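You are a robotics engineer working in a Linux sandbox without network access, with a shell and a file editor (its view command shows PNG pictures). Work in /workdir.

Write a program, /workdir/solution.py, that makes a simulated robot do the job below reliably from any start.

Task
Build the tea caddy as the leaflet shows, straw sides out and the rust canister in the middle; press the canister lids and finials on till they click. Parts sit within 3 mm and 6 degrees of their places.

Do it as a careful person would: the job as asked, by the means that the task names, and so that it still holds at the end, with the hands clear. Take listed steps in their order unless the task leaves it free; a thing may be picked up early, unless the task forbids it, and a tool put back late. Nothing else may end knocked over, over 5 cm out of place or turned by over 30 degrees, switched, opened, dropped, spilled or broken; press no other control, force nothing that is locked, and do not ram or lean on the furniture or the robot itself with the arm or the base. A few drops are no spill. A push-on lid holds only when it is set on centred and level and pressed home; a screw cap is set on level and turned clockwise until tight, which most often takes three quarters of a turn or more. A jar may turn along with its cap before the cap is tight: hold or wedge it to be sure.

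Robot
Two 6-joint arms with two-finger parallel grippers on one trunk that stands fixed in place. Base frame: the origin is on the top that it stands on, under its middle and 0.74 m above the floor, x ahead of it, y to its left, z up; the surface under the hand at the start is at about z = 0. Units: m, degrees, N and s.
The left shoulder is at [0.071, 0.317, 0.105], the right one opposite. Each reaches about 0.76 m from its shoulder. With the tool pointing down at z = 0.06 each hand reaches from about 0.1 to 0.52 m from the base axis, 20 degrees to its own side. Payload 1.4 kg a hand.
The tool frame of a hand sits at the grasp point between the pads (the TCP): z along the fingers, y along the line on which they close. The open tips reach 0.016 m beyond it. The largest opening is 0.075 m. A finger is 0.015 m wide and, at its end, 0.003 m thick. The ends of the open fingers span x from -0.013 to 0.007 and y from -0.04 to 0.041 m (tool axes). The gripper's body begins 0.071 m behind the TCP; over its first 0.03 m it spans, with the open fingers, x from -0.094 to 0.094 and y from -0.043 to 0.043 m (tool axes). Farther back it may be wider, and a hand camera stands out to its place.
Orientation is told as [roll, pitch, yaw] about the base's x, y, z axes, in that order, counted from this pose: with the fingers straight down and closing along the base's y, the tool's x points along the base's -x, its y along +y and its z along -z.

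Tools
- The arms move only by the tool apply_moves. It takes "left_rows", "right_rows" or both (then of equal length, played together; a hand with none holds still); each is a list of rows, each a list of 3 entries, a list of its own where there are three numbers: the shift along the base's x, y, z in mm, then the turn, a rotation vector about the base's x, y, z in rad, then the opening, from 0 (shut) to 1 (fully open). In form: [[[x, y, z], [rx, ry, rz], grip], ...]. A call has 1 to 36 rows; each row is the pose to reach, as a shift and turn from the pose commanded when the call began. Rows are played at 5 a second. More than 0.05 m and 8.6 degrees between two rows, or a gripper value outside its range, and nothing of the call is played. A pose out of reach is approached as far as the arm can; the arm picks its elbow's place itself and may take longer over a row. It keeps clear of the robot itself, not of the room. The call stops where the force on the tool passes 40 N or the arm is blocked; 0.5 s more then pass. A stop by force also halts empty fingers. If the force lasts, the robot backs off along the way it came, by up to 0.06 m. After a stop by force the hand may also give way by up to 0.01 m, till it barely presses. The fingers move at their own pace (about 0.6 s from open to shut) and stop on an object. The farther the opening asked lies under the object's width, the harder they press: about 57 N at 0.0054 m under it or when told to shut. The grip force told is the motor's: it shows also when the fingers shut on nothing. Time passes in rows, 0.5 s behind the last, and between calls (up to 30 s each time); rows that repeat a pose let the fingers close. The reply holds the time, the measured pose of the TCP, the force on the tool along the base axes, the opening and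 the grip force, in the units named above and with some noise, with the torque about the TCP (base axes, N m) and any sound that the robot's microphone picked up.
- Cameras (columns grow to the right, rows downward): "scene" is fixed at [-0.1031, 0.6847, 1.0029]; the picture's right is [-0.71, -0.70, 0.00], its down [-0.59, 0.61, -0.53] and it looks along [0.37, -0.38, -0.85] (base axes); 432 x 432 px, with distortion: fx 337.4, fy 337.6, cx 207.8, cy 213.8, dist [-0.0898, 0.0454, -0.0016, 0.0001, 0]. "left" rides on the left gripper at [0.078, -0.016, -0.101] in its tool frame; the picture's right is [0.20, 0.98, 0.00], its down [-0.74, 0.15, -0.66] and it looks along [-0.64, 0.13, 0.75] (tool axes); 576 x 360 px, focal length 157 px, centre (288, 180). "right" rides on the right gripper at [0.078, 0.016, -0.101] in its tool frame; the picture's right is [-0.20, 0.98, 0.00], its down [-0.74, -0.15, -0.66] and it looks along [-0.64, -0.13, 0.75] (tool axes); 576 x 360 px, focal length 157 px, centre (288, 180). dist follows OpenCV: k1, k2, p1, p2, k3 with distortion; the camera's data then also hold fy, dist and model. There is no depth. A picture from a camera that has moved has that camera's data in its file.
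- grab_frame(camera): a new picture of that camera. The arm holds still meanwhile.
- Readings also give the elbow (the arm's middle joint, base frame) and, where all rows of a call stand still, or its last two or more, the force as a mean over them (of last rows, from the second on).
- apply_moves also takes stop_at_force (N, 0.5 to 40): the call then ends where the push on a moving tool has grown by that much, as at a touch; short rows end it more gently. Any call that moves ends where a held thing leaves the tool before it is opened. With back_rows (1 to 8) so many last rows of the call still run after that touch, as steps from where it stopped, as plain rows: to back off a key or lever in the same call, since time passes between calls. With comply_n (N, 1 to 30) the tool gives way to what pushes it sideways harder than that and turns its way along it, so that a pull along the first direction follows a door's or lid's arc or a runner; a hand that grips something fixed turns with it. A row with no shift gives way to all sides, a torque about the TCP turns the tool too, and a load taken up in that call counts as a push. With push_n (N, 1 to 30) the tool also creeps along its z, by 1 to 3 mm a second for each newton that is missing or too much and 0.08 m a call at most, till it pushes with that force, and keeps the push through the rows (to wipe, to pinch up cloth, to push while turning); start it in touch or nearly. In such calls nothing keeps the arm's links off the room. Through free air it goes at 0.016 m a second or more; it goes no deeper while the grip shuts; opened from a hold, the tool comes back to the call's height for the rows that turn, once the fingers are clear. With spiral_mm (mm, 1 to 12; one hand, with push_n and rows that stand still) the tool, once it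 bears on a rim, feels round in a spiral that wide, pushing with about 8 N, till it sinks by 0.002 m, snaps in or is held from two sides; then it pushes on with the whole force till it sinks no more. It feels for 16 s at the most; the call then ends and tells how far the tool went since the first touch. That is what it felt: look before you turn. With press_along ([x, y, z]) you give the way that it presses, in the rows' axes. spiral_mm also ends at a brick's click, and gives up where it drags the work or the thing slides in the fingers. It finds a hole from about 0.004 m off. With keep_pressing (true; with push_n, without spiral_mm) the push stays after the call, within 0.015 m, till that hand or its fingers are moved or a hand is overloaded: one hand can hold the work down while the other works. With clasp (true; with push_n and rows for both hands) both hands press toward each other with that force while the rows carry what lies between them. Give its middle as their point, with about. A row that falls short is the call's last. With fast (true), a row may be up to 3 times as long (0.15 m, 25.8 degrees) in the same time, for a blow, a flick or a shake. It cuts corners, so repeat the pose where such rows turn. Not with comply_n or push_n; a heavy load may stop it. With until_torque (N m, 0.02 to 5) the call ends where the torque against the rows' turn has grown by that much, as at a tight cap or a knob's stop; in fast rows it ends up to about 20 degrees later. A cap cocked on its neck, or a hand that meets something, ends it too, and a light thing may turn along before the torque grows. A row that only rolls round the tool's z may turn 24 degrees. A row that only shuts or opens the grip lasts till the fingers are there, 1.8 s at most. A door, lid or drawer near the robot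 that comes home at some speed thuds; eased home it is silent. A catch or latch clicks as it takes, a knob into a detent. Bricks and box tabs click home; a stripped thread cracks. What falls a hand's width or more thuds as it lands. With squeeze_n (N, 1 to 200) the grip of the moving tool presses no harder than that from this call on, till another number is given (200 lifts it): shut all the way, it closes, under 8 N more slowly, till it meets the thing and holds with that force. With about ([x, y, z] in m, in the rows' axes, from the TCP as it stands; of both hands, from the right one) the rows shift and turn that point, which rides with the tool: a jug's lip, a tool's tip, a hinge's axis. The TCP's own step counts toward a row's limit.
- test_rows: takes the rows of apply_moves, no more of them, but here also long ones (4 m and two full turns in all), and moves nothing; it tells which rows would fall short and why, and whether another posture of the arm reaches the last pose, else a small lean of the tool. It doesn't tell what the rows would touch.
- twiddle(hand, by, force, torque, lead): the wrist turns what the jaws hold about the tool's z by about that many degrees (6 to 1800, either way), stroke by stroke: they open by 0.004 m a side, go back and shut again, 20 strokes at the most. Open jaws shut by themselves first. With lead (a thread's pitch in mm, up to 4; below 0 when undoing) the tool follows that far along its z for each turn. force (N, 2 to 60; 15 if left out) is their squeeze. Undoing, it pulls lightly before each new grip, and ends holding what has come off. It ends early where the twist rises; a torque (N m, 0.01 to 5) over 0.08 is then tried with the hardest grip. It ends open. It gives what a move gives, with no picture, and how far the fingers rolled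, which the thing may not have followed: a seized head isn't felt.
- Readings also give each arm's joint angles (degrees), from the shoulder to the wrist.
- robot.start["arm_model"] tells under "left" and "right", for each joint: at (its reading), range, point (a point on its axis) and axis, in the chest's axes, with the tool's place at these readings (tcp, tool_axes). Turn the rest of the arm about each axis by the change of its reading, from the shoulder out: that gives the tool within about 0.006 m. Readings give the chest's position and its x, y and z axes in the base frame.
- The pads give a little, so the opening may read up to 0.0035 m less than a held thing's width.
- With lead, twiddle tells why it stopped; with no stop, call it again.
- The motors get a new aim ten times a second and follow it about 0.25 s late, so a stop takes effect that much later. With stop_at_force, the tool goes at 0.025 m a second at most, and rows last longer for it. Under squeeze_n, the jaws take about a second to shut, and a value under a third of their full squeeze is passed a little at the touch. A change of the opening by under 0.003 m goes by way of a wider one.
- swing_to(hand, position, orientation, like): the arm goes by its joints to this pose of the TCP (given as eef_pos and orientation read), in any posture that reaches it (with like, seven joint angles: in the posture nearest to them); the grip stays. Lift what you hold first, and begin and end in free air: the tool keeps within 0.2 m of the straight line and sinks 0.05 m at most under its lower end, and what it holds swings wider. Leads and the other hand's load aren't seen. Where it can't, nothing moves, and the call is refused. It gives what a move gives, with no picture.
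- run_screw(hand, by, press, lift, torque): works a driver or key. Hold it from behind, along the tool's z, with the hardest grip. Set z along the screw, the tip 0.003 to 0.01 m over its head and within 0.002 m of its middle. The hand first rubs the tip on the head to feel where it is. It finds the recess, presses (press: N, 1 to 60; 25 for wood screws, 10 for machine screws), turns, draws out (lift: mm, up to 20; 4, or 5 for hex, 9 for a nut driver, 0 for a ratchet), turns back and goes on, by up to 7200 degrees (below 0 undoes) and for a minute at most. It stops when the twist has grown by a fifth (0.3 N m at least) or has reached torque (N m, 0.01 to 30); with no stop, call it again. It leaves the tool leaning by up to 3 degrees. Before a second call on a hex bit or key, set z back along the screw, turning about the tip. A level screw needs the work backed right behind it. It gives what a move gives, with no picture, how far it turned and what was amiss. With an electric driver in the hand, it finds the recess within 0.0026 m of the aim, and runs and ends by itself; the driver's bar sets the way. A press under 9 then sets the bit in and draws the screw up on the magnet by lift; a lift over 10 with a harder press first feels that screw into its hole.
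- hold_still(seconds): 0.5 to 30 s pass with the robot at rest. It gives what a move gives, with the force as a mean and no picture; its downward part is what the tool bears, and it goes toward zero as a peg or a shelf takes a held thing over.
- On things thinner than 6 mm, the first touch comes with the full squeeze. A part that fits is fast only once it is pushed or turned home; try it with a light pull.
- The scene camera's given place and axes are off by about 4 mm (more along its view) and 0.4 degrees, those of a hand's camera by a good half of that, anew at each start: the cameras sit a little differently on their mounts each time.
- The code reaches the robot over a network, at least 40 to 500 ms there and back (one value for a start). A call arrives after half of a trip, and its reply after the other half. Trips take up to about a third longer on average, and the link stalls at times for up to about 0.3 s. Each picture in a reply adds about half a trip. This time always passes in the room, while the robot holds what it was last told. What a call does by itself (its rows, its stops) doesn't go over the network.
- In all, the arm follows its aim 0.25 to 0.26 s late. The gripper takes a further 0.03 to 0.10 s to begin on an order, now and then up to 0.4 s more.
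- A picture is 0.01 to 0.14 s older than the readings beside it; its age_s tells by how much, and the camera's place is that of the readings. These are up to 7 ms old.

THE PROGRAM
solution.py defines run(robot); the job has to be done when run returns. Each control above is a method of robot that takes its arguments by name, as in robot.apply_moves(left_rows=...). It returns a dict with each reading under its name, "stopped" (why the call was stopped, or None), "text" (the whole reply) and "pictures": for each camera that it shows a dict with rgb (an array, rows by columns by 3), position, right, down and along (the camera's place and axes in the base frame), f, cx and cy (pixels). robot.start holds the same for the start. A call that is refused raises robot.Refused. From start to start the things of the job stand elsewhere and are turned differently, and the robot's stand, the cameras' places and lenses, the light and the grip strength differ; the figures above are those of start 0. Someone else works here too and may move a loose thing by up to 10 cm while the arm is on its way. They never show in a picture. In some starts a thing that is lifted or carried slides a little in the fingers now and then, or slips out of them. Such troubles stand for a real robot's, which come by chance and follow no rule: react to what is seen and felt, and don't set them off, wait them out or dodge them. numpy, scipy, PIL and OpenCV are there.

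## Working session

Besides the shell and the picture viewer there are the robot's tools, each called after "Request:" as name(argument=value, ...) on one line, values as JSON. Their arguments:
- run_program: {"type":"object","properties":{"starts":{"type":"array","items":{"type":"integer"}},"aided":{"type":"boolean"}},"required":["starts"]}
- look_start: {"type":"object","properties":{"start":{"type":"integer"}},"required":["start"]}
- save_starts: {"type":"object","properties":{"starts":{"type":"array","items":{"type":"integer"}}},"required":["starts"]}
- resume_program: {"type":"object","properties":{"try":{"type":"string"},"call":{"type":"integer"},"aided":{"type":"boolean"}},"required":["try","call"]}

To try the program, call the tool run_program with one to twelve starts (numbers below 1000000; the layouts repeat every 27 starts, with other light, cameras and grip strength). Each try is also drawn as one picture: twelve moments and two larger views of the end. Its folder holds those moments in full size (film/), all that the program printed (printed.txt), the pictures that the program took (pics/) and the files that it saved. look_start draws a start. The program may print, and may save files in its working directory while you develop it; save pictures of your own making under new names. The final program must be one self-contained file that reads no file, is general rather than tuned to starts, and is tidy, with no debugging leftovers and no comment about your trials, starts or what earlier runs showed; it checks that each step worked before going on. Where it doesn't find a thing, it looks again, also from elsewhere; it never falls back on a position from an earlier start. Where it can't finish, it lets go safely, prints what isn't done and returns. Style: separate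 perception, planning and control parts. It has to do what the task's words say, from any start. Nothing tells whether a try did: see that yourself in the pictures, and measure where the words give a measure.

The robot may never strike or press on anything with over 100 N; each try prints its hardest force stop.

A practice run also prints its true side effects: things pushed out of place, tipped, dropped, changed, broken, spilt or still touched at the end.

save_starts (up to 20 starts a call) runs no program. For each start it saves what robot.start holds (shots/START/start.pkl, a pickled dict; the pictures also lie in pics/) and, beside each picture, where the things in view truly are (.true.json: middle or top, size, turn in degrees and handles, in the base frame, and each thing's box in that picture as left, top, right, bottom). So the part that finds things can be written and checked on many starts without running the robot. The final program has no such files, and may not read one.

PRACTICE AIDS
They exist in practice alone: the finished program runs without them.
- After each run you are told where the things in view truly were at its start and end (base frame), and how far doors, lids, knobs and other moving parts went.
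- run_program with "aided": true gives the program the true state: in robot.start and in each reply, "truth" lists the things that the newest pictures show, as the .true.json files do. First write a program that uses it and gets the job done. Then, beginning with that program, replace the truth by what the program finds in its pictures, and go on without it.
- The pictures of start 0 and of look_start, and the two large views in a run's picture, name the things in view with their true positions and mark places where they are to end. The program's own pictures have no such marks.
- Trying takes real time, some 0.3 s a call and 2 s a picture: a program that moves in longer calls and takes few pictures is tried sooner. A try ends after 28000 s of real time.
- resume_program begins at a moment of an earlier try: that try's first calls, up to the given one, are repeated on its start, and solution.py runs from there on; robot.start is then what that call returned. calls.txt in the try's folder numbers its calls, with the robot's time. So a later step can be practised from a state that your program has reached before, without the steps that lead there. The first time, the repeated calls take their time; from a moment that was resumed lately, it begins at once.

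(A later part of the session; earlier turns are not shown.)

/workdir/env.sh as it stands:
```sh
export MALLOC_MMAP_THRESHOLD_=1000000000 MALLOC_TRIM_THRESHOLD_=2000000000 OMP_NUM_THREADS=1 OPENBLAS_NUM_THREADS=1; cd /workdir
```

```bash
. /workdir/env.sh; ls -la /workdir /workdir/dev /workdir/src /workdir/runs; cat src/a_base.py; cat src/c_kin.py
```

```text
/workdir:
total 60
drwxr-xr-x  9 agent agent 4096 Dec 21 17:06 .
drwxr-xr-x 22 root  root  4096 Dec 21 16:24 ..
drwxr-xr-x  3 agent agent 4096 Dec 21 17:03 dev
-rw-r--r--  1 agent agent  129 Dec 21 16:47 env.sh
drwxr-xr-x  2 agent agent 4096 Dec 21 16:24 pics
drwxr-xr-x  9 agent agent 4096 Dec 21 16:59 runs
drwxr-xr-x 34 agent agent 4096 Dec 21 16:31 shots
-rw-r--r--  1 agent agent 3371 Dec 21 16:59 solution.py
drwxr-xr-x  2 agent agent 4096 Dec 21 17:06 src
drwxr-xr-x  3 agent agent 4096 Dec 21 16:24 start0
-rw-r--r--  1 agent agent  835 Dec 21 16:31 stats.py
drwxr-xr-x  2 agent agent 4096 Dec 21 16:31 v
-rw-r--r--  1 agent agent  794 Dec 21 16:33 vr.py
-rw-r--r--  1 agent agent  626 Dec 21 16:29 vv.py

/workdir/dev:
total 138540
drwxr-xr-x 3 agent agent     4096 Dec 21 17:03 .
drwxr-xr-x 9 agent agent     4096 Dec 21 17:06 ..
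drwxr-xr-x 2 agent agent     4096 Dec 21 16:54 __pycache__
-rw-r--r-- 1 agent agent     3371 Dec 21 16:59 collect2.py
-rw-r--r-- 1 agent agent     2714 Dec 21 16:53 ex.py
-rw-r--r-- 1 agent agent     8800 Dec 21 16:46 geo.py
-rw-r--r-- 1 agent agent     2085 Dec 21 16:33 kin.py
-rw-r--r-- 1 agent agent 66921563 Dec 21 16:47 pnp.pkl
-rw-r--r-- 1 agent agent 74876622 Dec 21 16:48 pnp2.pkl
-rw-r--r-- 1 agent agent     2842 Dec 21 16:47 t1.py
-rw-r--r-- 1 agent agent     1292 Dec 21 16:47 t2.py
-rw-r--r-- 1 agent agent     2471 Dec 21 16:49 t3.py
-rw-r--r-- 1 agent agent     2971 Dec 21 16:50 t4.py
-rw-r--r-- 1 agent agent     3455 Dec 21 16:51 t5.py
-rw-r--r-- 1 agent agent     1904 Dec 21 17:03 t6.py

/workdir/runs:
total 36
drwxr-xr-x 9 agent agent 4096 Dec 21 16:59 .
drwxr-xr-x 9 agent agent 4096 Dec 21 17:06 ..
drwxr-xr-x 4 agent agent 4096 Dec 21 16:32 003_start0
drwxr-xr-x 4 agent agent 4096 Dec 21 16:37 004_start0
drwxr-xr-x 4 agent agent 4096 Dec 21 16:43 005_start1
drwxr-xr-x 4 agent agent 4096 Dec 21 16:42 005_start13
drwxr-xr-x 4 agent agent 4096 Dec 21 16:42 005_start3
drwxr-xr-x 4 agent agent 4096 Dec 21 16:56 006_start13
drwxr-xr-x 4 agent agent 4096 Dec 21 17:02 007_start13

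/workdir/src:
total 24
drwxr-xr-x 2 agent agent 4096 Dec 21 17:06 .
drwxr-xr-x 9 agent agent 4096 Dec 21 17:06 ..
-rw-r--r-- 1 agent agent 8389 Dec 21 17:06 a_base.py
-rw-r--r-- 1 agent agent 3739 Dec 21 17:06 c_kin.py
"""Builds the tea caddy with two soft arms, guided by the cameras on their hands.

The file has six parts: geometry, shapes of the things, kinematics, perception,
planning, control, and at the end the job itself. Lengths are metres and angles
radians, except in the tables of shapes, which are in millimetres.
"""
import itertools

import cv2
import numpy as np
from scipy.spatial.transform import Rotation

MM = 0.001
DEG = np.pi / 180


# =============================================================================
# Geometry
# =============================================================================

def skew(v):
    return np.array([[0, -v[2], v[1]], [v[2], 0, -v[0]], [-v[1], v[0], 0]])


def turn(vector):
    """The rotation matrix of a rotation vector."""
    angle = np.linalg.norm(vector)
    k = skew(np.divide(vector, max(angle, 1e-12)))
    return np.eye(3) + np.sin(angle) * k + (1 - np.cos(angle)) * k @ k


def turn_of(matrix):
    return Rotation.from_matrix(matrix).as_rotvec()


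def frame(rotation=np.eye(3), place=(0, 0, 0)):
    pose = np.eye(4)
    pose[:3, :3], pose[:3, 3] = rotation, place
    return pose


def upright(x=0.0, y=0.0, z=0.0, yaw=0.0):
    return frame(turn([0, 0, yaw]), (x, y, z))


def inverse(pose):
    return frame(pose[:3, :3].T, -pose[:3, :3].T @ pose[:3, 3])


def apply(pose, points):
    return np.asarray(points) @ pose[:3, :3].T + pose[:3, 3]


def nudged(pose, step):
    """The pose shifted by step[:3] and turned by step[3:] about its own origin."""
    return frame(turn(step[3:]) @ pose[:3, :3], pose[:3, 3] + step[:3])


def gap(start, goal):
    """The step that nudges one pose onto another."""
    return np.r_[goal[:3, 3] - start[:3, 3], turn_of(goal[:3, :3] @ start[:3, :3].T)]


def raised(poses, height):
    poses = poses.copy()
    poses[..., 2, 3] += height
    return poses


def pivot(point):
    """Maps a step about this point to the same motion told about the origin."""
    matrix = np.eye(6)
    matrix[:3, 3:] = skew(point)
    return matrix


def in_axes(pose):
    """Maps a step in the pose's own axes to the same motion told about the origin."""
    return pivot(pose[:3, 3]) @ np.kron(np.eye(2), pose[:3, :3])


def yaw_of(pose):
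    return np.arctan2(pose[1, 0], pose[0, 0])


def wrap(angle, period=2 * np.pi):
    return (angle + period / 2) % period - period / 2


def unit(vectors):
    return vectors / np.maximum(np.linalg.norm(vectors, axis=-1, keepdims=True), 1e-12)


def size(vector):
    return float(np.linalg.norm(vector))


FINGERS_DOWN = np.diag([-1.0, 1.0, -1.0])


class Solid:
    """A convex solid, the meet of the half-spaces normals . x <= offsets."""
    bore = 0.0

    def distance(self, points):
        return (points @ self.normals.T - self.offsets).max(-1)

    def hit(self, eye, rays):
        """Which rays hit the solid, how far off, and the surface's normal there."""
        slope = rays @ self.normals.T
        crossing = (self.offsets - self.normals @ eye) / np.where(abs(slope) < 1e-9, 1e-9, slope)
        entries = np.where(slope <= -1e-9, crossing, -9.0)
        near, normal = entries.max(1), self.normals[entries.argmax(1)]
        far = np.where(slope > -1e-9, crossing, 9.0).min(1)
        if self.bore:
            start, flat = (eye - self.centre)[:2], rays[:, :2]
            a, b = (flat * flat).sum(1) + 1e-12, flat @ start
            root = np.sqrt(np.maximum(b * b - a * (start @ start - self.bore ** 2), 0))
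            wall = (root - b) / a
            hollow = ((-root - b) / a < near) & (near < wall)
            near = np.where(hollow, wall, near)
            inward = np.c_[-(start + flat * wall[:, None]) / self.bore, np.zeros(len(rays))]
            normal = np.where(hollow[:, None], inward, normal)
        return (near < far) & (near > 0), near, normal


def along(a, b, step):
    """Evenly spread points on a straight edge, and its direction at each."""
    count = max(1, round(size(b - a) / step))
    return a + np.outer((np.arange(count) + 0.5) / count, b - a), np.tile(unit(b - a), (count, 1))


class Block(Solid):
    """A box, or a wedge between two level rectangles (x0, x1, y0, y1), in mm."""
    EDGES = [(i, (i + 1) % 4, 4, i) for i in range(4)] + [(i + 4, (i + 1) % 4 + 4, 5, i) for i in range(4)] \
        + [(i, i + 4, (i - 1) % 4, i) for i in range(4)]

    def __init__(self, stuff, z0, z1, low, high=None, traced=True):
        self.stuff, self.traced = stuff, traced
        c = np.array([(r[i], r[j], z) for r, z in ((low, z0), (high or low, z1))
                      for i, j in ((0, 2), (1, 2), (1, 3), (0, 3))]) * MM
        sides = [unit(np.cross(c[(i + 1) % 4] - c[i], c[i + 4] - c[i])) for i in range(4)]
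        self.corners, self.normals = c, np.array(sides + [(0, 0, -1), (0, 0, 1)])
        self.offsets = (self.normals * c[[0, 1, 2, 3, 0, 4]]).sum(1)
        self.centre = c.mean(0)
        self.radius = np.linalg.norm(c - self.centre, axis=1).max()

    def edges(self, eye, step):
        facing = self.normals @ eye > self.offsets
        return [along(self.corners[a], self.corners[b], step)
                for a, b, f, g in self.EDGES if facing[f] or facing[g]]


class Round(Solid):
    """An upright cylinder, tube or cut cone, in mm."""

    def __init__(self, stuff, z0, z1, r0, r1=None, at=(0, 0), bore=0.0, traced=True):
        self.stuff, self.traced, self.bore = stuff, traced, bore * MM
        self.z, self.r = np.array([z0, z1]) * MM, np.array([r0, r1 or r0]) * MM
        self.foot = np.r_[at, 0] * MM
        self.taper = (self.r[0] - self.r[1]) / (self.z[1] - self.z[0])
        angles = np.arange(24) * np.pi / 12
        sides = unit(np.c_[np.cos(angles), np.sin(angles), np.full(24, self.taper)])
        reach = (self.r[0] + self.taper * self.z[0]) / np.hypot(1, self.taper)
        self.normals = np.vstack([sides, (0, 0, -1), (0, 0, 1)])
        self.offsets = np.r_[reach + sides @ self.foot, -self.z[0], self.z[1]]
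        self.centre = self.foot + (0, 0, self.z.mean())
        self.radius = 1.02 * np.hypot(self.r.max(), (self.z[1] - self.z[0]) / 2)

    def edges(self, eye, step):
        found = []
        for z, r in list(zip(self.z, self.r)) + [(z, self.bore) for z in self.z if self.bore]:
            count = max(6, int(2 * np.pi * r / step))
            a = (np.arange(count) + 0.5) * 2 * np.pi / count
            found.append((self.foot + np.c_[r * np.cos(a), r * np.sin(a), np.full(count, z)],
                          np.c_[-np.sin(a), np.cos(a), np.zeros(count)]))
        eye = eye - self.foot
        graze = (self.r[0] - self.taper * (eye[2] - self.z[0])) / max(size(eye[:2]), 1e-9)
        for side in (-1, 1) if abs(graze) < 1 else ():
            a = np.arctan2(eye[1], eye[0]) + side * np.arccos(graze)
            ends = self.foot + np.c_[self.r * np.cos(a), self.r * np.sin(a), self.z]
            found.append(along(ends[0], ends[1], step))
        return found


class Shape:
    """Solids that move as one: those that are seen, and plainer ones to keep clear of."""

    def __init__(self, solids, hull=None):
        self.solids, self.hull = solids, hull or solids
        centres = np.array([s.centre for s in solids])
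        self.centre = (centres.min(0) + centres.max(0)) / 2
        self.radius = max(size(s.centre - self.centre) + s.radius for s in solids + self.hull)


def cast(eye, rays, placed):
    """Traces rays through (pose, shape) pairs: depth, stuff, normal and index of what each hits."""
    count = len(rays)
    depth, stuff = np.full(count, 9.0), np.zeros(count, int)
    normal, owner = np.zeros((count, 3)), np.full(count, -1)
    for index, (pose, shape) in enumerate(placed):
        start = (eye - pose[:3, 3]) @ pose[:3, :3]
        local = rays @ pose[:3, :3]
        to = shape.centre - start
        if not (to @ to - (local @ to) ** 2 < shape.radius ** 2).any():
            continue
        for solid in shape.solids:
            to = solid.centre - start
            close = np.flatnonzero(to @ to - (local @ to) ** 2 < solid.radius ** 2)
            if len(close):
                hits, near, facing = solid.hit(start, local[close])
                hits &= near < depth[close]
                close = close[hits]
                depth[close], stuff[close], owner[close] = near[hits], solid.stuff, index
                normal[close] = facing[hits] @ pose[:3, :3].T
    return depth, stuff, normal, owner


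# =============================================================================
# Kinematics
# =============================================================================

JOINTS = [0, 1, 3, 4, 5, 6]


class Chain:
    """One arm's joints, from the robot's own model. All methods take stacks of poses or joint angles."""

    def __init__(self, start, side):
        model, chest = start["arm_model"][side], np.array(start["chest position"])
        self.rest = np.radians(model["at"])[JOINTS]
        self.low, self.high = np.radians(model["range"])[JOINTS].T
        self.points = np.array(model["point"])[JOINTS] + chest
        self.axes = unit(np.array(model["axis"])[JOINTS])
        self.tool = frame(Rotation.from_matrix(np.transpose(model["tool_axes"])).as_matrix(), model["tcp"] + chest)
        p, a = self.points, self.axes
        self.foot = p[0, :2]
        self.wrist = apply(inverse(self.tool), p[5] + a[5] * ((p[4] - p[5]) @ a[5]))
        self.links = [size(p[2] - p[1]), size(p[3] - p[2]), size(apply(self.tool, self.wrist) - p[3])]
        self.shoulder = size(p[1, :2] - self.foot), p[1, 2]
        self.zero = self._bends(self.tool[None])[0][0]
        probes = self.forward(self.rest + 0.02 * np.eye(6))[0]
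        self.sense = np.sign(np.diag(wrap(self._bends(probes)[0] - self.zero)))

    def forward(self, angles):
        """The tool's poses, and the points and axes of the joints."""
        angles = np.atleast_2d(angles)
        pose = np.tile(np.eye(4), (len(angles), 1, 1))
        points, axes = [], []
        for point, axis, angle in zip(self.points, self.axes, (angles - self.rest).T):
            points.append(pose[:, :3, :3] @ point + pose[:, :3, 3])
            axes.append(pose[:, :3, :3] @ axis)
            k = np.zeros((4, 4))
            k[:3, :3], k[:3, 3] = skew(axis), np.cross(point, axis)
            pose = pose @ (np.eye(4) + np.sin(angle)[:, None, None] * k + (1 - np.cos(angle))[:, None, None] * (k @ k))
        return pose @ self.tool, np.stack(points, 1), np.stack(axes, 1)

    def _bends(self, poses):
        """The joints' geometric angles, and how far the arm is from fully stretched."""
        x, z = poses[:, :3, 0], poses[:, :3, 2]
        wrist = poses[:, :3, :3] @ self.wrist + poses[:, :3, 3]
        offset = wrist[:, :2] - self.foot
        swing = np.arctan2(offset[:, 1], offset[:, 0])
        out = np.c_[np.cos(swing), np.sin(swing), np.zeros(len(poses))]
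        across = np.cross((0, 0, 1), out)
        pitch = np.arctan2((z * out).sum(1), -z[:, 2])
        sway = np.arcsin(np.clip((z * across).sum(1), -1, 1))
        hinge = unit(np.cross(across, z))
        roll = np.arctan2((np.cross(hinge, x) * z).sum(1), (hinge * x).sum(1))
        upper, fore, last = self.links
        r = np.linalg.norm(offset, axis=1) - last * np.sin(pitch) - self.shoulder[0]
        h = wrist[:, 2] + last * np.cos(pitch) - self.shoulder[1]
        cosine = (r * r + h * h - upper ** 2 - fore ** 2) / (2 * upper * fore)
        elbow = np.arccos(np.clip(cosine, -1, 1))
        lift = np.arctan2(h, r) + np.arctan2(fore * np.sin(elbow), upper + fore * np.cos(elbow))
        return np.c_[swing, lift, elbow, pitch - lift + elbow, sway, roll], np.where(cosine < 1, elbow - 0.3, -cosine)

    def solve(self, poses):
        """The joint angles for these poses, and their least distance from a joint's end."""
        bends, stretch = self._bends(np.reshape(poses, (-1, 4, 4)))
        middle = (self.low + self.high) / 2
        angles = middle + wrap(self.rest + self.sense * (bends - self.zero) - middle)
        return angles, np.minimum(self.slack(angles), stretch)

    def slack(self, angles):
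        return np.minimum(angles - self.low, self.high - angles).min(-1)
```

```bash
. /workdir/env.sh; cat dev/geo.py; cat dev/ex.py; cat dev/t2.py; cat vr.py
```

```text
import numpy as np, cv2
from kin import rv2R,R2rv
def T(R=None,p=None):
    M=np.eye(4)
    if R is not None: M[:3,:3]=R
    if p is not None: M[:3,3]=p
    return M
def inv(M): return T(M[:3,:3].T,-M[:3,:3].T@M[:3,3])
def xf(M,P): return P@M[:3,:3].T+M[:3,3]
def Rz(a): return rv2R([0,0,a])
def planar(x,y,a,z=0): return T(Rz(a),[x,y,z])
def twist(v): return T(rv2R(v[3:]),v[:3])
def untwist(M): return np.r_[M[:3,3],R2rv(M[:3,:3])]
TABLE,WOOD,BRASS,TEAL,RUST,GOLD,PALE,DARK,RACK=range(9)
CHROMA=np.array([[0,0],[.27,-.02],[.43,.15],[-.28,.22],[.5,-.12],[.45,.17],[.14,0],[0,0],[.33,.07]])
class Box:
    def __init__(s,lo,hi,mat,edges=True):
        s.lo,s.hi=np.array(lo,float),np.array(hi,float); s.mat=mat; s.use=edges
        s.N=np.vstack([np.eye(3),-np.eye(3)]); s.d=np.r_[s.hi,-s.lo]
        s.c=(s.lo+s.hi)/2; s.r=np.linalg.norm(s.hi-s.lo)/2
    def samples(s,eye,step):
        P=[];D=[]
        for a in range(3):
            b,c=(a+1)%3,(a+2)%3; L=s.hi[a]-s.lo[a]; n=max(1,int(round(L/step)))
            t=s.lo[a]+(np.arange(n)+.5)/n*L
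            for vb,fb in((s.lo[b],eye[b]<s.lo[b]),(s.hi[b],eye[b]>s.hi[b])):
                for vc,fc in((s.lo[c],eye[c]<s.lo[c]),(s.hi[c],eye[c]>s.hi[c])):
                    if fb or fc:
                        p=np.zeros((n,3));p[:,a]=t;p[:,b]=vb;p[:,c]=vc;P.append(p);D.append(np.tile(np.eye(3)[a],(n,1)))
        return (np.vstack(P),np.vstack(D)) if P else (np.zeros((0,3)),)*2
class Cone:
    "frustum about a vertical axis"
    def __init__(s,z0,r0,z1,r1,mat,xy=(0,0),edges=True,bore=0):
        s.bore=bore
        s.z0,s.r0,s.z1,s.r1,s.mat,s.use=z0,r0,z1,r1,mat,edges; s.o=np.r_[xy,0.]
        a=np.arange(24)*np.pi/12; k=(r0-r1)/(z1-z0); s.k=k
        N=np.c_[np.cos(a),np.sin(a),np.full(24,k)]; d=np.full(24,r0+k*z0)+N@s.o; n=np.hypot(1,k)
        s.N=np.vstack([N/n,[0,0,1],[0,0,-1]]); s.d=np.r_[d/n,z1,-z0]
        s.c=s.o+[0,0,(z0+z1)/2]; s.r=np.hypot(max(r0,r1),(z1-z0)/2)*1.02
    def samples(s,eye,step):
        P=[];D=[];e=eye-s.o
        for z,r in((s.z0,s.r0),(s.z1,s.r1))+(((s.z0,s.bore),(s.z1,s.bore)) if s.bore else ()):
            n=max(6,int(2*np.pi*r/step)); a=(np.arange(n)+.5)*2*np.pi/n
            P.append(np.c_[r*np.cos(a),r*np.sin(a),np.full(n,z)]); D.append(np.c_[-np.sin(a),np.cos(a),np.zeros(n)])
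        c=(s.r0-s.k*(e[2]-s.z0))/max(np.hypot(e[0],e[1]),1e-9)
        if abs(c)<1:
            for sg in(-1,1):
                a=np.arctan2(e[1],e[0])+sg*np.arccos(c); u=np.array([np.cos(a),np.sin(a),0])
                A=u*s.r0+[0,0,s.z0];B=u*s.r1+[0,0,s.z1];L=np.linalg.norm(B-A);n=max(1,int(round(L/step)))
                P.append(A+np.outer((np.arange(n)+.5)/n,B-A));D.append(np.tile((B-A)/L,(n,1)))
        return np.vstack(P)+s.o,np.vstack(D)
def cast(eye,dirs,bodies):
    "bodies: list of (pose, solids). returns depth, material, normal, body index"
    n=len(dirs); depth=np.full(n,9.);mat=np.zeros(n,int);nor=np.zeros((n,3));own=np.full(n,-1)
    for k,(M,solids) in enumerate(bodies):
        e=xf(inv(M),eye); D=dirs@M[:3,:3]
        for s in solids:
            v=s.c-e; i=np.nonzero(v@v-(D@v)**2<s.r**2)[0]
            if not len(i): continue
            den=D[i]@s.N.T; t=(s.d-s.N@e)/np.where(abs(den)<1e-9,1e-9,den)
            tin=np.where(den<-1e-9,t,-9); j=tin.argmax(1); t0=tin.max(1); t1=np.where(den>=-1e-9,t,9).min(1)
            h=(t0<t1)&(t0>0); N=s.N[j]
            if getattr(s,'bore',0):
                o=(e-s.o)[:2]; dd=D[i,:2]; A=(dd*dd).sum(1)+1e-12; B=dd@o; disc=np.sqrt(np.maximum(B*B-A*(o@o-s.bore**2),0))
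                ta,tb=(-B-disc)/A,(-B+disc)/A; ins=(ta<t0)&(t0<tb); h&=~ins|(tb<t1); t0=np.where(ins,tb,t0)
                N=np.where(ins[:,None],np.c_[-(o+dd*tb[:,None])/s.bore,0*tb],N)
            h&=t0<depth[i]; i=i[h]
            depth[i]=t0[h];mat[i]=s.mat;nor[i]=N[h]@M[:3,:3].T;own[i]=k
    return depth,mat,nor,own
class Pic:
    def __init__(s,p):
        s.rgb=p['rgb']; s.f,s.cx,s.cy=p['f'],p['cx'],p['cy']
        from scipy.spatial.transform import Rotation as Rot
        s.M=T(Rot.from_matrix(np.array([p['right'],p['down'],p['along']]).T).as_matrix(),p['position'])
        f=s.rgb.astype(np.float32); px=f[::4,::4].reshape(-1,3); px=px[(px.sum(1)>150)&(px.max(1)<235)]
        ch=px/px.sum(1,keepdims=True); m=np.full(3,1/3)
        for w in(.09,.05,.025,.015): m=np.median(ch[np.linalg.norm(ch-m,axis=1)<w],axis=0)
        s.img=f/(3*m).astype(np.float32)
    def proj(s,X): return X[...,:2]/np.maximum(X[...,2:],1e-3)*s.f+[s.cx-OFF,s.cy-OFF]
    def rays(s,uv):
        d=np.concatenate([(uv-[s.cx-OFF,s.cy-OFF])/s.f,np.ones(uv.shape[:-1]+(1,))],-1); return d/np.linalg.norm(d,axis=-1,keepdims=True)
OFF=0.5
def chroma(c):
    t=c.sum(-1)+12; return np.stack([(c[...,0]-c[...,2])/t,(2*c[...,1]-c[...,0]-c[...,2])/t],-1)
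def sample(img,uv):
    sh=uv.shape[:-1]; m=uv.reshape(sh[0],-1,2).astype(np.float32)
    return cv2.remap(img,m[...,0],m[...,1],cv2.INTER_LINEAR,borderMode=cv2.BORDER_REPLICATE).reshape(sh+img.shape[2:])
def outline(pic,C,bodies,k,step_px=3):
    "visible edge samples of body k from camera pose C"
    M,solids=bodies[k]; eye=C[:3,3]; e=xf(inv(M),eye); P=[];D=[];S=[]
    for i,s in enumerate(solids):
        if not s.use: continue
        p,d=s.samples(e,step_px*np.linalg.norm(s.c-e)/pic.f); P.append(p);D.append(d);S.append(np.full(len(p),i))
    P,D,S=np.vstack(P),np.vstack(D),np.concatenate(S); A=inv(C)@M; X=xf(A,P); uv=pic.proj(X)
    t=pic.proj(xf(A,P+D*1e-4))-uv; L=np.linalg.norm(t,axis=1); h,w=pic.rgb.shape[:2]
    ok=(X[:,2]>0.02)&(uv[:,0]>3)&(uv[:,0]<w-4)&(uv[:,1]>3)&(uv[:,1]<h-4)&(L*X[:,2]/pic.f>2.5e-5)
    P,S,X,uv,t=P[ok],S[ok],X[ok],uv[ok],t[ok]/L[ok,None]; n=np.c_[-t[:,1],t[:,0]]
    r=pic.rays(np.concatenate([uv,uv-0.8*n,uv+0.8*n]))@C[:3,:3].T
    d,m,nr,own=(a.reshape((3,len(P))+a.shape[1:]) for a in cast(eye,r,bodies))
    dist=np.linalg.norm(X,axis=1)
    ok=(d[0]>dist-0.0012)&((own[1]==k)|(own[2]==k))&((m[1]!=m[2])|((nr[1]*nr[2]).sum(1)<0.7)|(abs(d[1]-d[2])>0.006))
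    ok&=~(((own[1]!=k)&(d[1]<dist-.002))|((own[2]!=k)&(d[2]<dist-.002)))
    return dict(P=P[ok],S=S[ok],uv=uv[ok],n=n[ok],ma=m[1][ok],mb=m[2][ok],na=nr[1][ok],nb=nr[2][ok])
def match(pic,o,reach):
    s=np.arange(-reach-2,reach+2.01,0.5); n=o['n']; t=np.c_[n[:,1],-n[:,0]]
    g=o['uv'][:,None]+s[None,:,None]*n[:,None]
    c=sum(sample(pic.img,g+k*t[:,None]) for k in(-1,0,1))/3
    d=c[:,2:]-c[:,:-2]; lum=d.mean(-1); mag=np.sqrt(lum**2+3*((d-lum[...,None])**2).mean(-1))
    ch=chroma(c); step=ch[:,8:]-ch[:,:-8]; m=mag[:,3:-3]; lo,hi=mag[:,2:-4],mag[:,4:-2]; s=s[4:-4]
    e=CHROMA[o['mb']]-CHROMA[o['ma']]; en=np.linalg.norm(e,axis=1)
    gate=np.clip((step*e[:,None]).sum(-1)/(en**2+1e-6)[:,None]*2,0,1)
    same=np.clip(1.3-np.linalg.norm(step,axis=-1)*5,0,1)*0.7
    gate=np.where(en[:,None]>0.08,gate,same)
    sc=np.where((m>=lo)&(m>hi),m/(m+8),0)*gate*np.exp(-0.5*(s/reach)**2)
    j=sc.argmax(1); i=np.arange(len(j)); a,b,cc=lo[i,j],m[i,j],hi[i,j]
    off=s[j]+0.25*(a-cc)/np.minimum(a-2*b+cc,-1e-6)
    w=sc[i,j]; w[w<0.12]=0
    return np.where(w>0,off,0),w
def edge_jac(pic,A,o):
    "d(normal offset)/d(twist in camera frame of the body)"
    X=xf(A,o['P']); n=o['n']; g=np.c_[n,-(n*X[:,:2]).sum(1)/X[:,2]]*(pic.f/X[:,2:])
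    return np.c_[g,np.cross(X,g)]
def draw(pic,outs,scale=3,crop=None,up=True):
    im=cv2.resize(pic.rgb[...,::-1],None,fx=scale,fy=scale,interpolation=cv2.INTER_CUBIC)
    im=np.clip((im/255.)**0.75*255,0,255).astype(np.uint8)
    for o in outs:
        for i,uv in enumerate(o['uv']):
            p=((uv+.5)*scale-.5).round().astype(int); w=o.get('w',np.ones(len(o['uv'])))[i]
            cv2.rectangle(im,tuple(p),tuple(p+(1 if scale>3 else 0)),(0,255,0) if w>0.15 else (0,0,255),-1)
    if crop is not None: im=im[max(0,crop[1])*scale:crop[3]*scale,max(0,crop[0])*scale:crop[2]*scale]
    return np.ascontiguousarray(im[::-1,::-1]) if up else im
def tile(ims,cols,path):
    H=max(i.shape[0] for i in ims); W=max(i.shape[1] for i in ims); o=np.zeros((H*((len(ims)+cols-1)//cols),W*cols,3),np.uint8)
    for k,i in enumerate(ims): o[(k//cols)*H:(k//cols)*H+i.shape[0],(k%cols)*W:(k%cols)*W+i.shape[1]]=i
    cv2.imwrite(path,o)
def remap_pts(a,b,P):
    if isinstance(a,Box): return b.lo+(P-a.lo)/(a.hi-a.lo)*(b.hi-b.lo)
    t=(P[:,2]-a.z0)/(a.z1-a.z0); u=(P-a.o)[:,:2]; r=np.linalg.norm(u,axis=1); u=u/r[:,None]
    return b.o+np.c_[u*np.where(abs(r-a.bore)<1e-7,b.bore,b.r0+t*(b.r1-b.r0))[:,None],b.z0+t*(b.z1-b.z0)]
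def shape_jac(pic,A,o,make,G,keys):
    S0=make(G); J=np.zeros((len(o['P']),len(keys))); uv=pic.proj(xf(A,o['P']))
    for k,key in enumerate(keys):
        G2=dict(G);G2[key]+=1e-5;S1=make(G2);P=o['P'].copy()
        for i in np.unique(o['S']): m=o['S']==i; P[m]=remap_pts(S0[i],S1[i],P[m])
        J[:,k]=((pic.proj(xf(A,P))-uv)*o['n']).sum(1)/1e-5
    return J
import numpy as np, pickle
from kin import *
def log(*a):
    print(*a,file=open('log.txt','a'))
class Arm:
    def __init__(s,robot,side):
        s.r=robot; s.side=side; s.last=robot.start; s.g=1.0
        st=robot.start if 'arm_model' in robot.start else pickle.load(open('/workdir/shots/0/start.pkl','rb'))
        s.K=Kin(st,side); s.log=[]
        s.cp,s.cR=s.p,s.R
    @property
    def p(s): return np.array(s.last[s.side+'_eef_pos'])
    @property
    def R(s): return ori2R(s.last[s.side+'_orientation'])
    @property
    def q(s): return np.radians(s.last[s.side+'_joint angles'])[s.K.idx]
    def rows(s,rows,**kw):
        rep=s.r.apply_moves(**{s.side+'_rows':rows},**kw); s.last=rep
        ex={k:v for k,v in rep.items() if not k.startswith(('left_','right_','chest','truth','text','pictures','time')) and 'joints allow' not in k and v is not None}
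        if ex: log('   ',ex)
        return rep
    def go(s,p,R,g=None,hold=0,**kw):
        "joint-space interpolated move of the commanded pose"
        if g is not None: s.g=g
        q0,_=s.K.ik(s.cp,s.cR,s.q); q1,m=s.K.ik(np.array(p,float),R)
        if m<1: log('UNREACH',p,R2ori(R),m); return None
        n=1
        while True:
            P=[s.K.fk(q0+(q1-q0)*i/n) for i in range(n+1)]
            if all(np.linalg.norm(a[0]-b[0])<0.045 and np.linalg.norm(R2rv(a[1]@b[1].T))<0.14 for a,b in zip(P,P[1:])): break
            n+=1
        P=P[1:]+[P[-1]]*hold
        while P:
            ch,P=P[:36],P[36:]
            rep=s.rows([[list((a-s.cp)*1000),list(R2rv(b@s.cR.T)),s.g] for a,b in ch],**kw)
            s.cp,s.cR=ch[-1]
        log('cmd',np.round(p,4),R2ori(R).round(1),'err',((s.p-s.cp)*1000).round(1),np.degrees(R2rv(s.R@s.cR.T)).round(1),'F',rep[s.side+'_force'],rep['time'])
        return rep
    def pic(s):
        rep=s.r.grab_frame(camera=s.side); p=rep['pictures'][s.side]
        s.log.append(dict(pic=p,p=s.p,R=s.R,q=s.q,truth=rep.get('truth'),w=s.last[s.side+'_gripper_width']))
        return p
    def radial(s,xy,pitch,dyaw=0):
        b=s.K.pt[0]; az=np.degrees(np.arctan2(xy[1]-b[1],xy[0]-b[0]))
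        return ori2R([0,pitch,az+dyaw])
    def goq(s,q,**kw):
        p,R=s.K.fk(q); q0,_=s.K.ik(s.cp,s.cR,s.q); return s.go(p,R,**kw)
CAMT={'left':(np.array([0.078,-0.016,-0.101]),np.array([[0.20,0.98,0.0],[-0.74,0.15,-0.66],[-0.64,0.13,0.75]]).T),
      'right':(np.array([0.078,0.016,-0.101]),np.array([[-0.20,0.98,0.0],[-0.74,-0.15,-0.66],[-0.64,-0.13,0.75]]).T)}
def sees(A,q,pts):
    p,R=A.K.fk(q); t,Rc=CAMT[A.side]; X=(pts-(p+R@t))@(R@Rc)
    u=288+157*X[:,0]/X[:,2]; v=180+157*X[:,1]/X[:,2]
    ok=(X[:,2]>0.03)&(u>15)&(u<561)&(v>10)&(v<350)&~((v>145)&(abs(u-288)<30+(v-145)*1.0+20))
    return ok,X[:,2]
from t1 import *
import geo
out=pickle.load(open('dev/pnp.pkl','rb')); G=dict(G0); keys=[k for k in G if k not in('rx','z0')]
R=[r for st in out for r in out[st]]
for r in R: r['pic']=Pic(r['e']['pic'])
for it in range(7):
    H=np.zeros((len(keys)+2,)*2); b=np.zeros(len(keys)+2); gs=[]
    for r in R:
        bodies=[(r['M'],plinth(G))]; pic=r['pic']
        r['C'],o=fit(pic,r['C'],bodies,(3,2) if it<3 else (2,)); r['o']=o; r['good']=((o['w']>.15)&(abs(o['off'])<.7)).mean(); gs.append(r['good'])
        if r['good']<np.percentile(gs,20): continue
        A=inv(r['C'])@r['M']; J=edge_jac(pic,A,o); S=np.c_[shape_jac(pic,A,o,plinth,G,keys),o['n']*1000]; w=o['w']/(1+(o['off']/(.7 if it<3 else .4))**2)
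        r['H']=J.T@(J*w[:,None])
        S=S-J@np.linalg.solve(r['H'],J.T@(S*w[:,None])); H+=S.T@(S*w[:,None]); b+=S.T@(w*o['off'])
    H[-2:,-2:]+=np.eye(2)*1e15
    x=np.linalg.solve(H+np.eye(len(b))*1e4,b)
    for k,v in zip(keys,x): G[k]+=v*(2.5 if k in('rh','top') else 1.2)
    print({k:round(float(v)*1000,2) for k,v in G.items()},np.median(gs).round(3))
ims=[]
for r in R[40:100:15]:
    lo=r['o']['uv'].min(0).astype(int)-8; ims.append(draw(r['pic'],[r['o']],4,(*lo,*(lo+[220,170]))))
tile(ims,2,'v/a.png')
for r in R: del r['pic']
pickle.dump(out,open('dev/pnp2.pkl','wb'))
import sys, cv2, numpy as np
# like vv.py but hand pictures are turned upright (180 deg); crops are given in the turned picture
out=sys.argv[1]; s=float(sys.argv[2]); ims=[]
cols=int(sys.argv[3])
for a in sys.argv[4:]:
    p,*c=a.split(':')
    im=cv2.imread(p)
    if im.shape[:2]==(360,576): im=im[::-1,::-1]
    if c:
        x0,y0,x1,y1=map(int,c[0].split(',')); im=im[y0:y1,x0:x1]
    im=cv2.resize(im,None,fx=s,fy=s,interpolation=cv2.INTER_CUBIC)
    cv2.putText(im,p.split('/')[-1][:-4],(3,14),0,0.45,(0,255,0),1)
    ims.append(im)
H=max(i.shape[0] for i in ims); W=max(i.shape[1] for i in ims)
rows=(len(ims)+cols-1)//cols
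o=np.zeros((H*rows,W*cols,3),np.uint8)
for k,i in enumerate(ims):
    o[(k//cols)*H:(k//cols)*H+i.shape[0],(k%cols)*W:(k%cols)*W+i.shape[1]]=i
cv2.imwrite(out,o)
```

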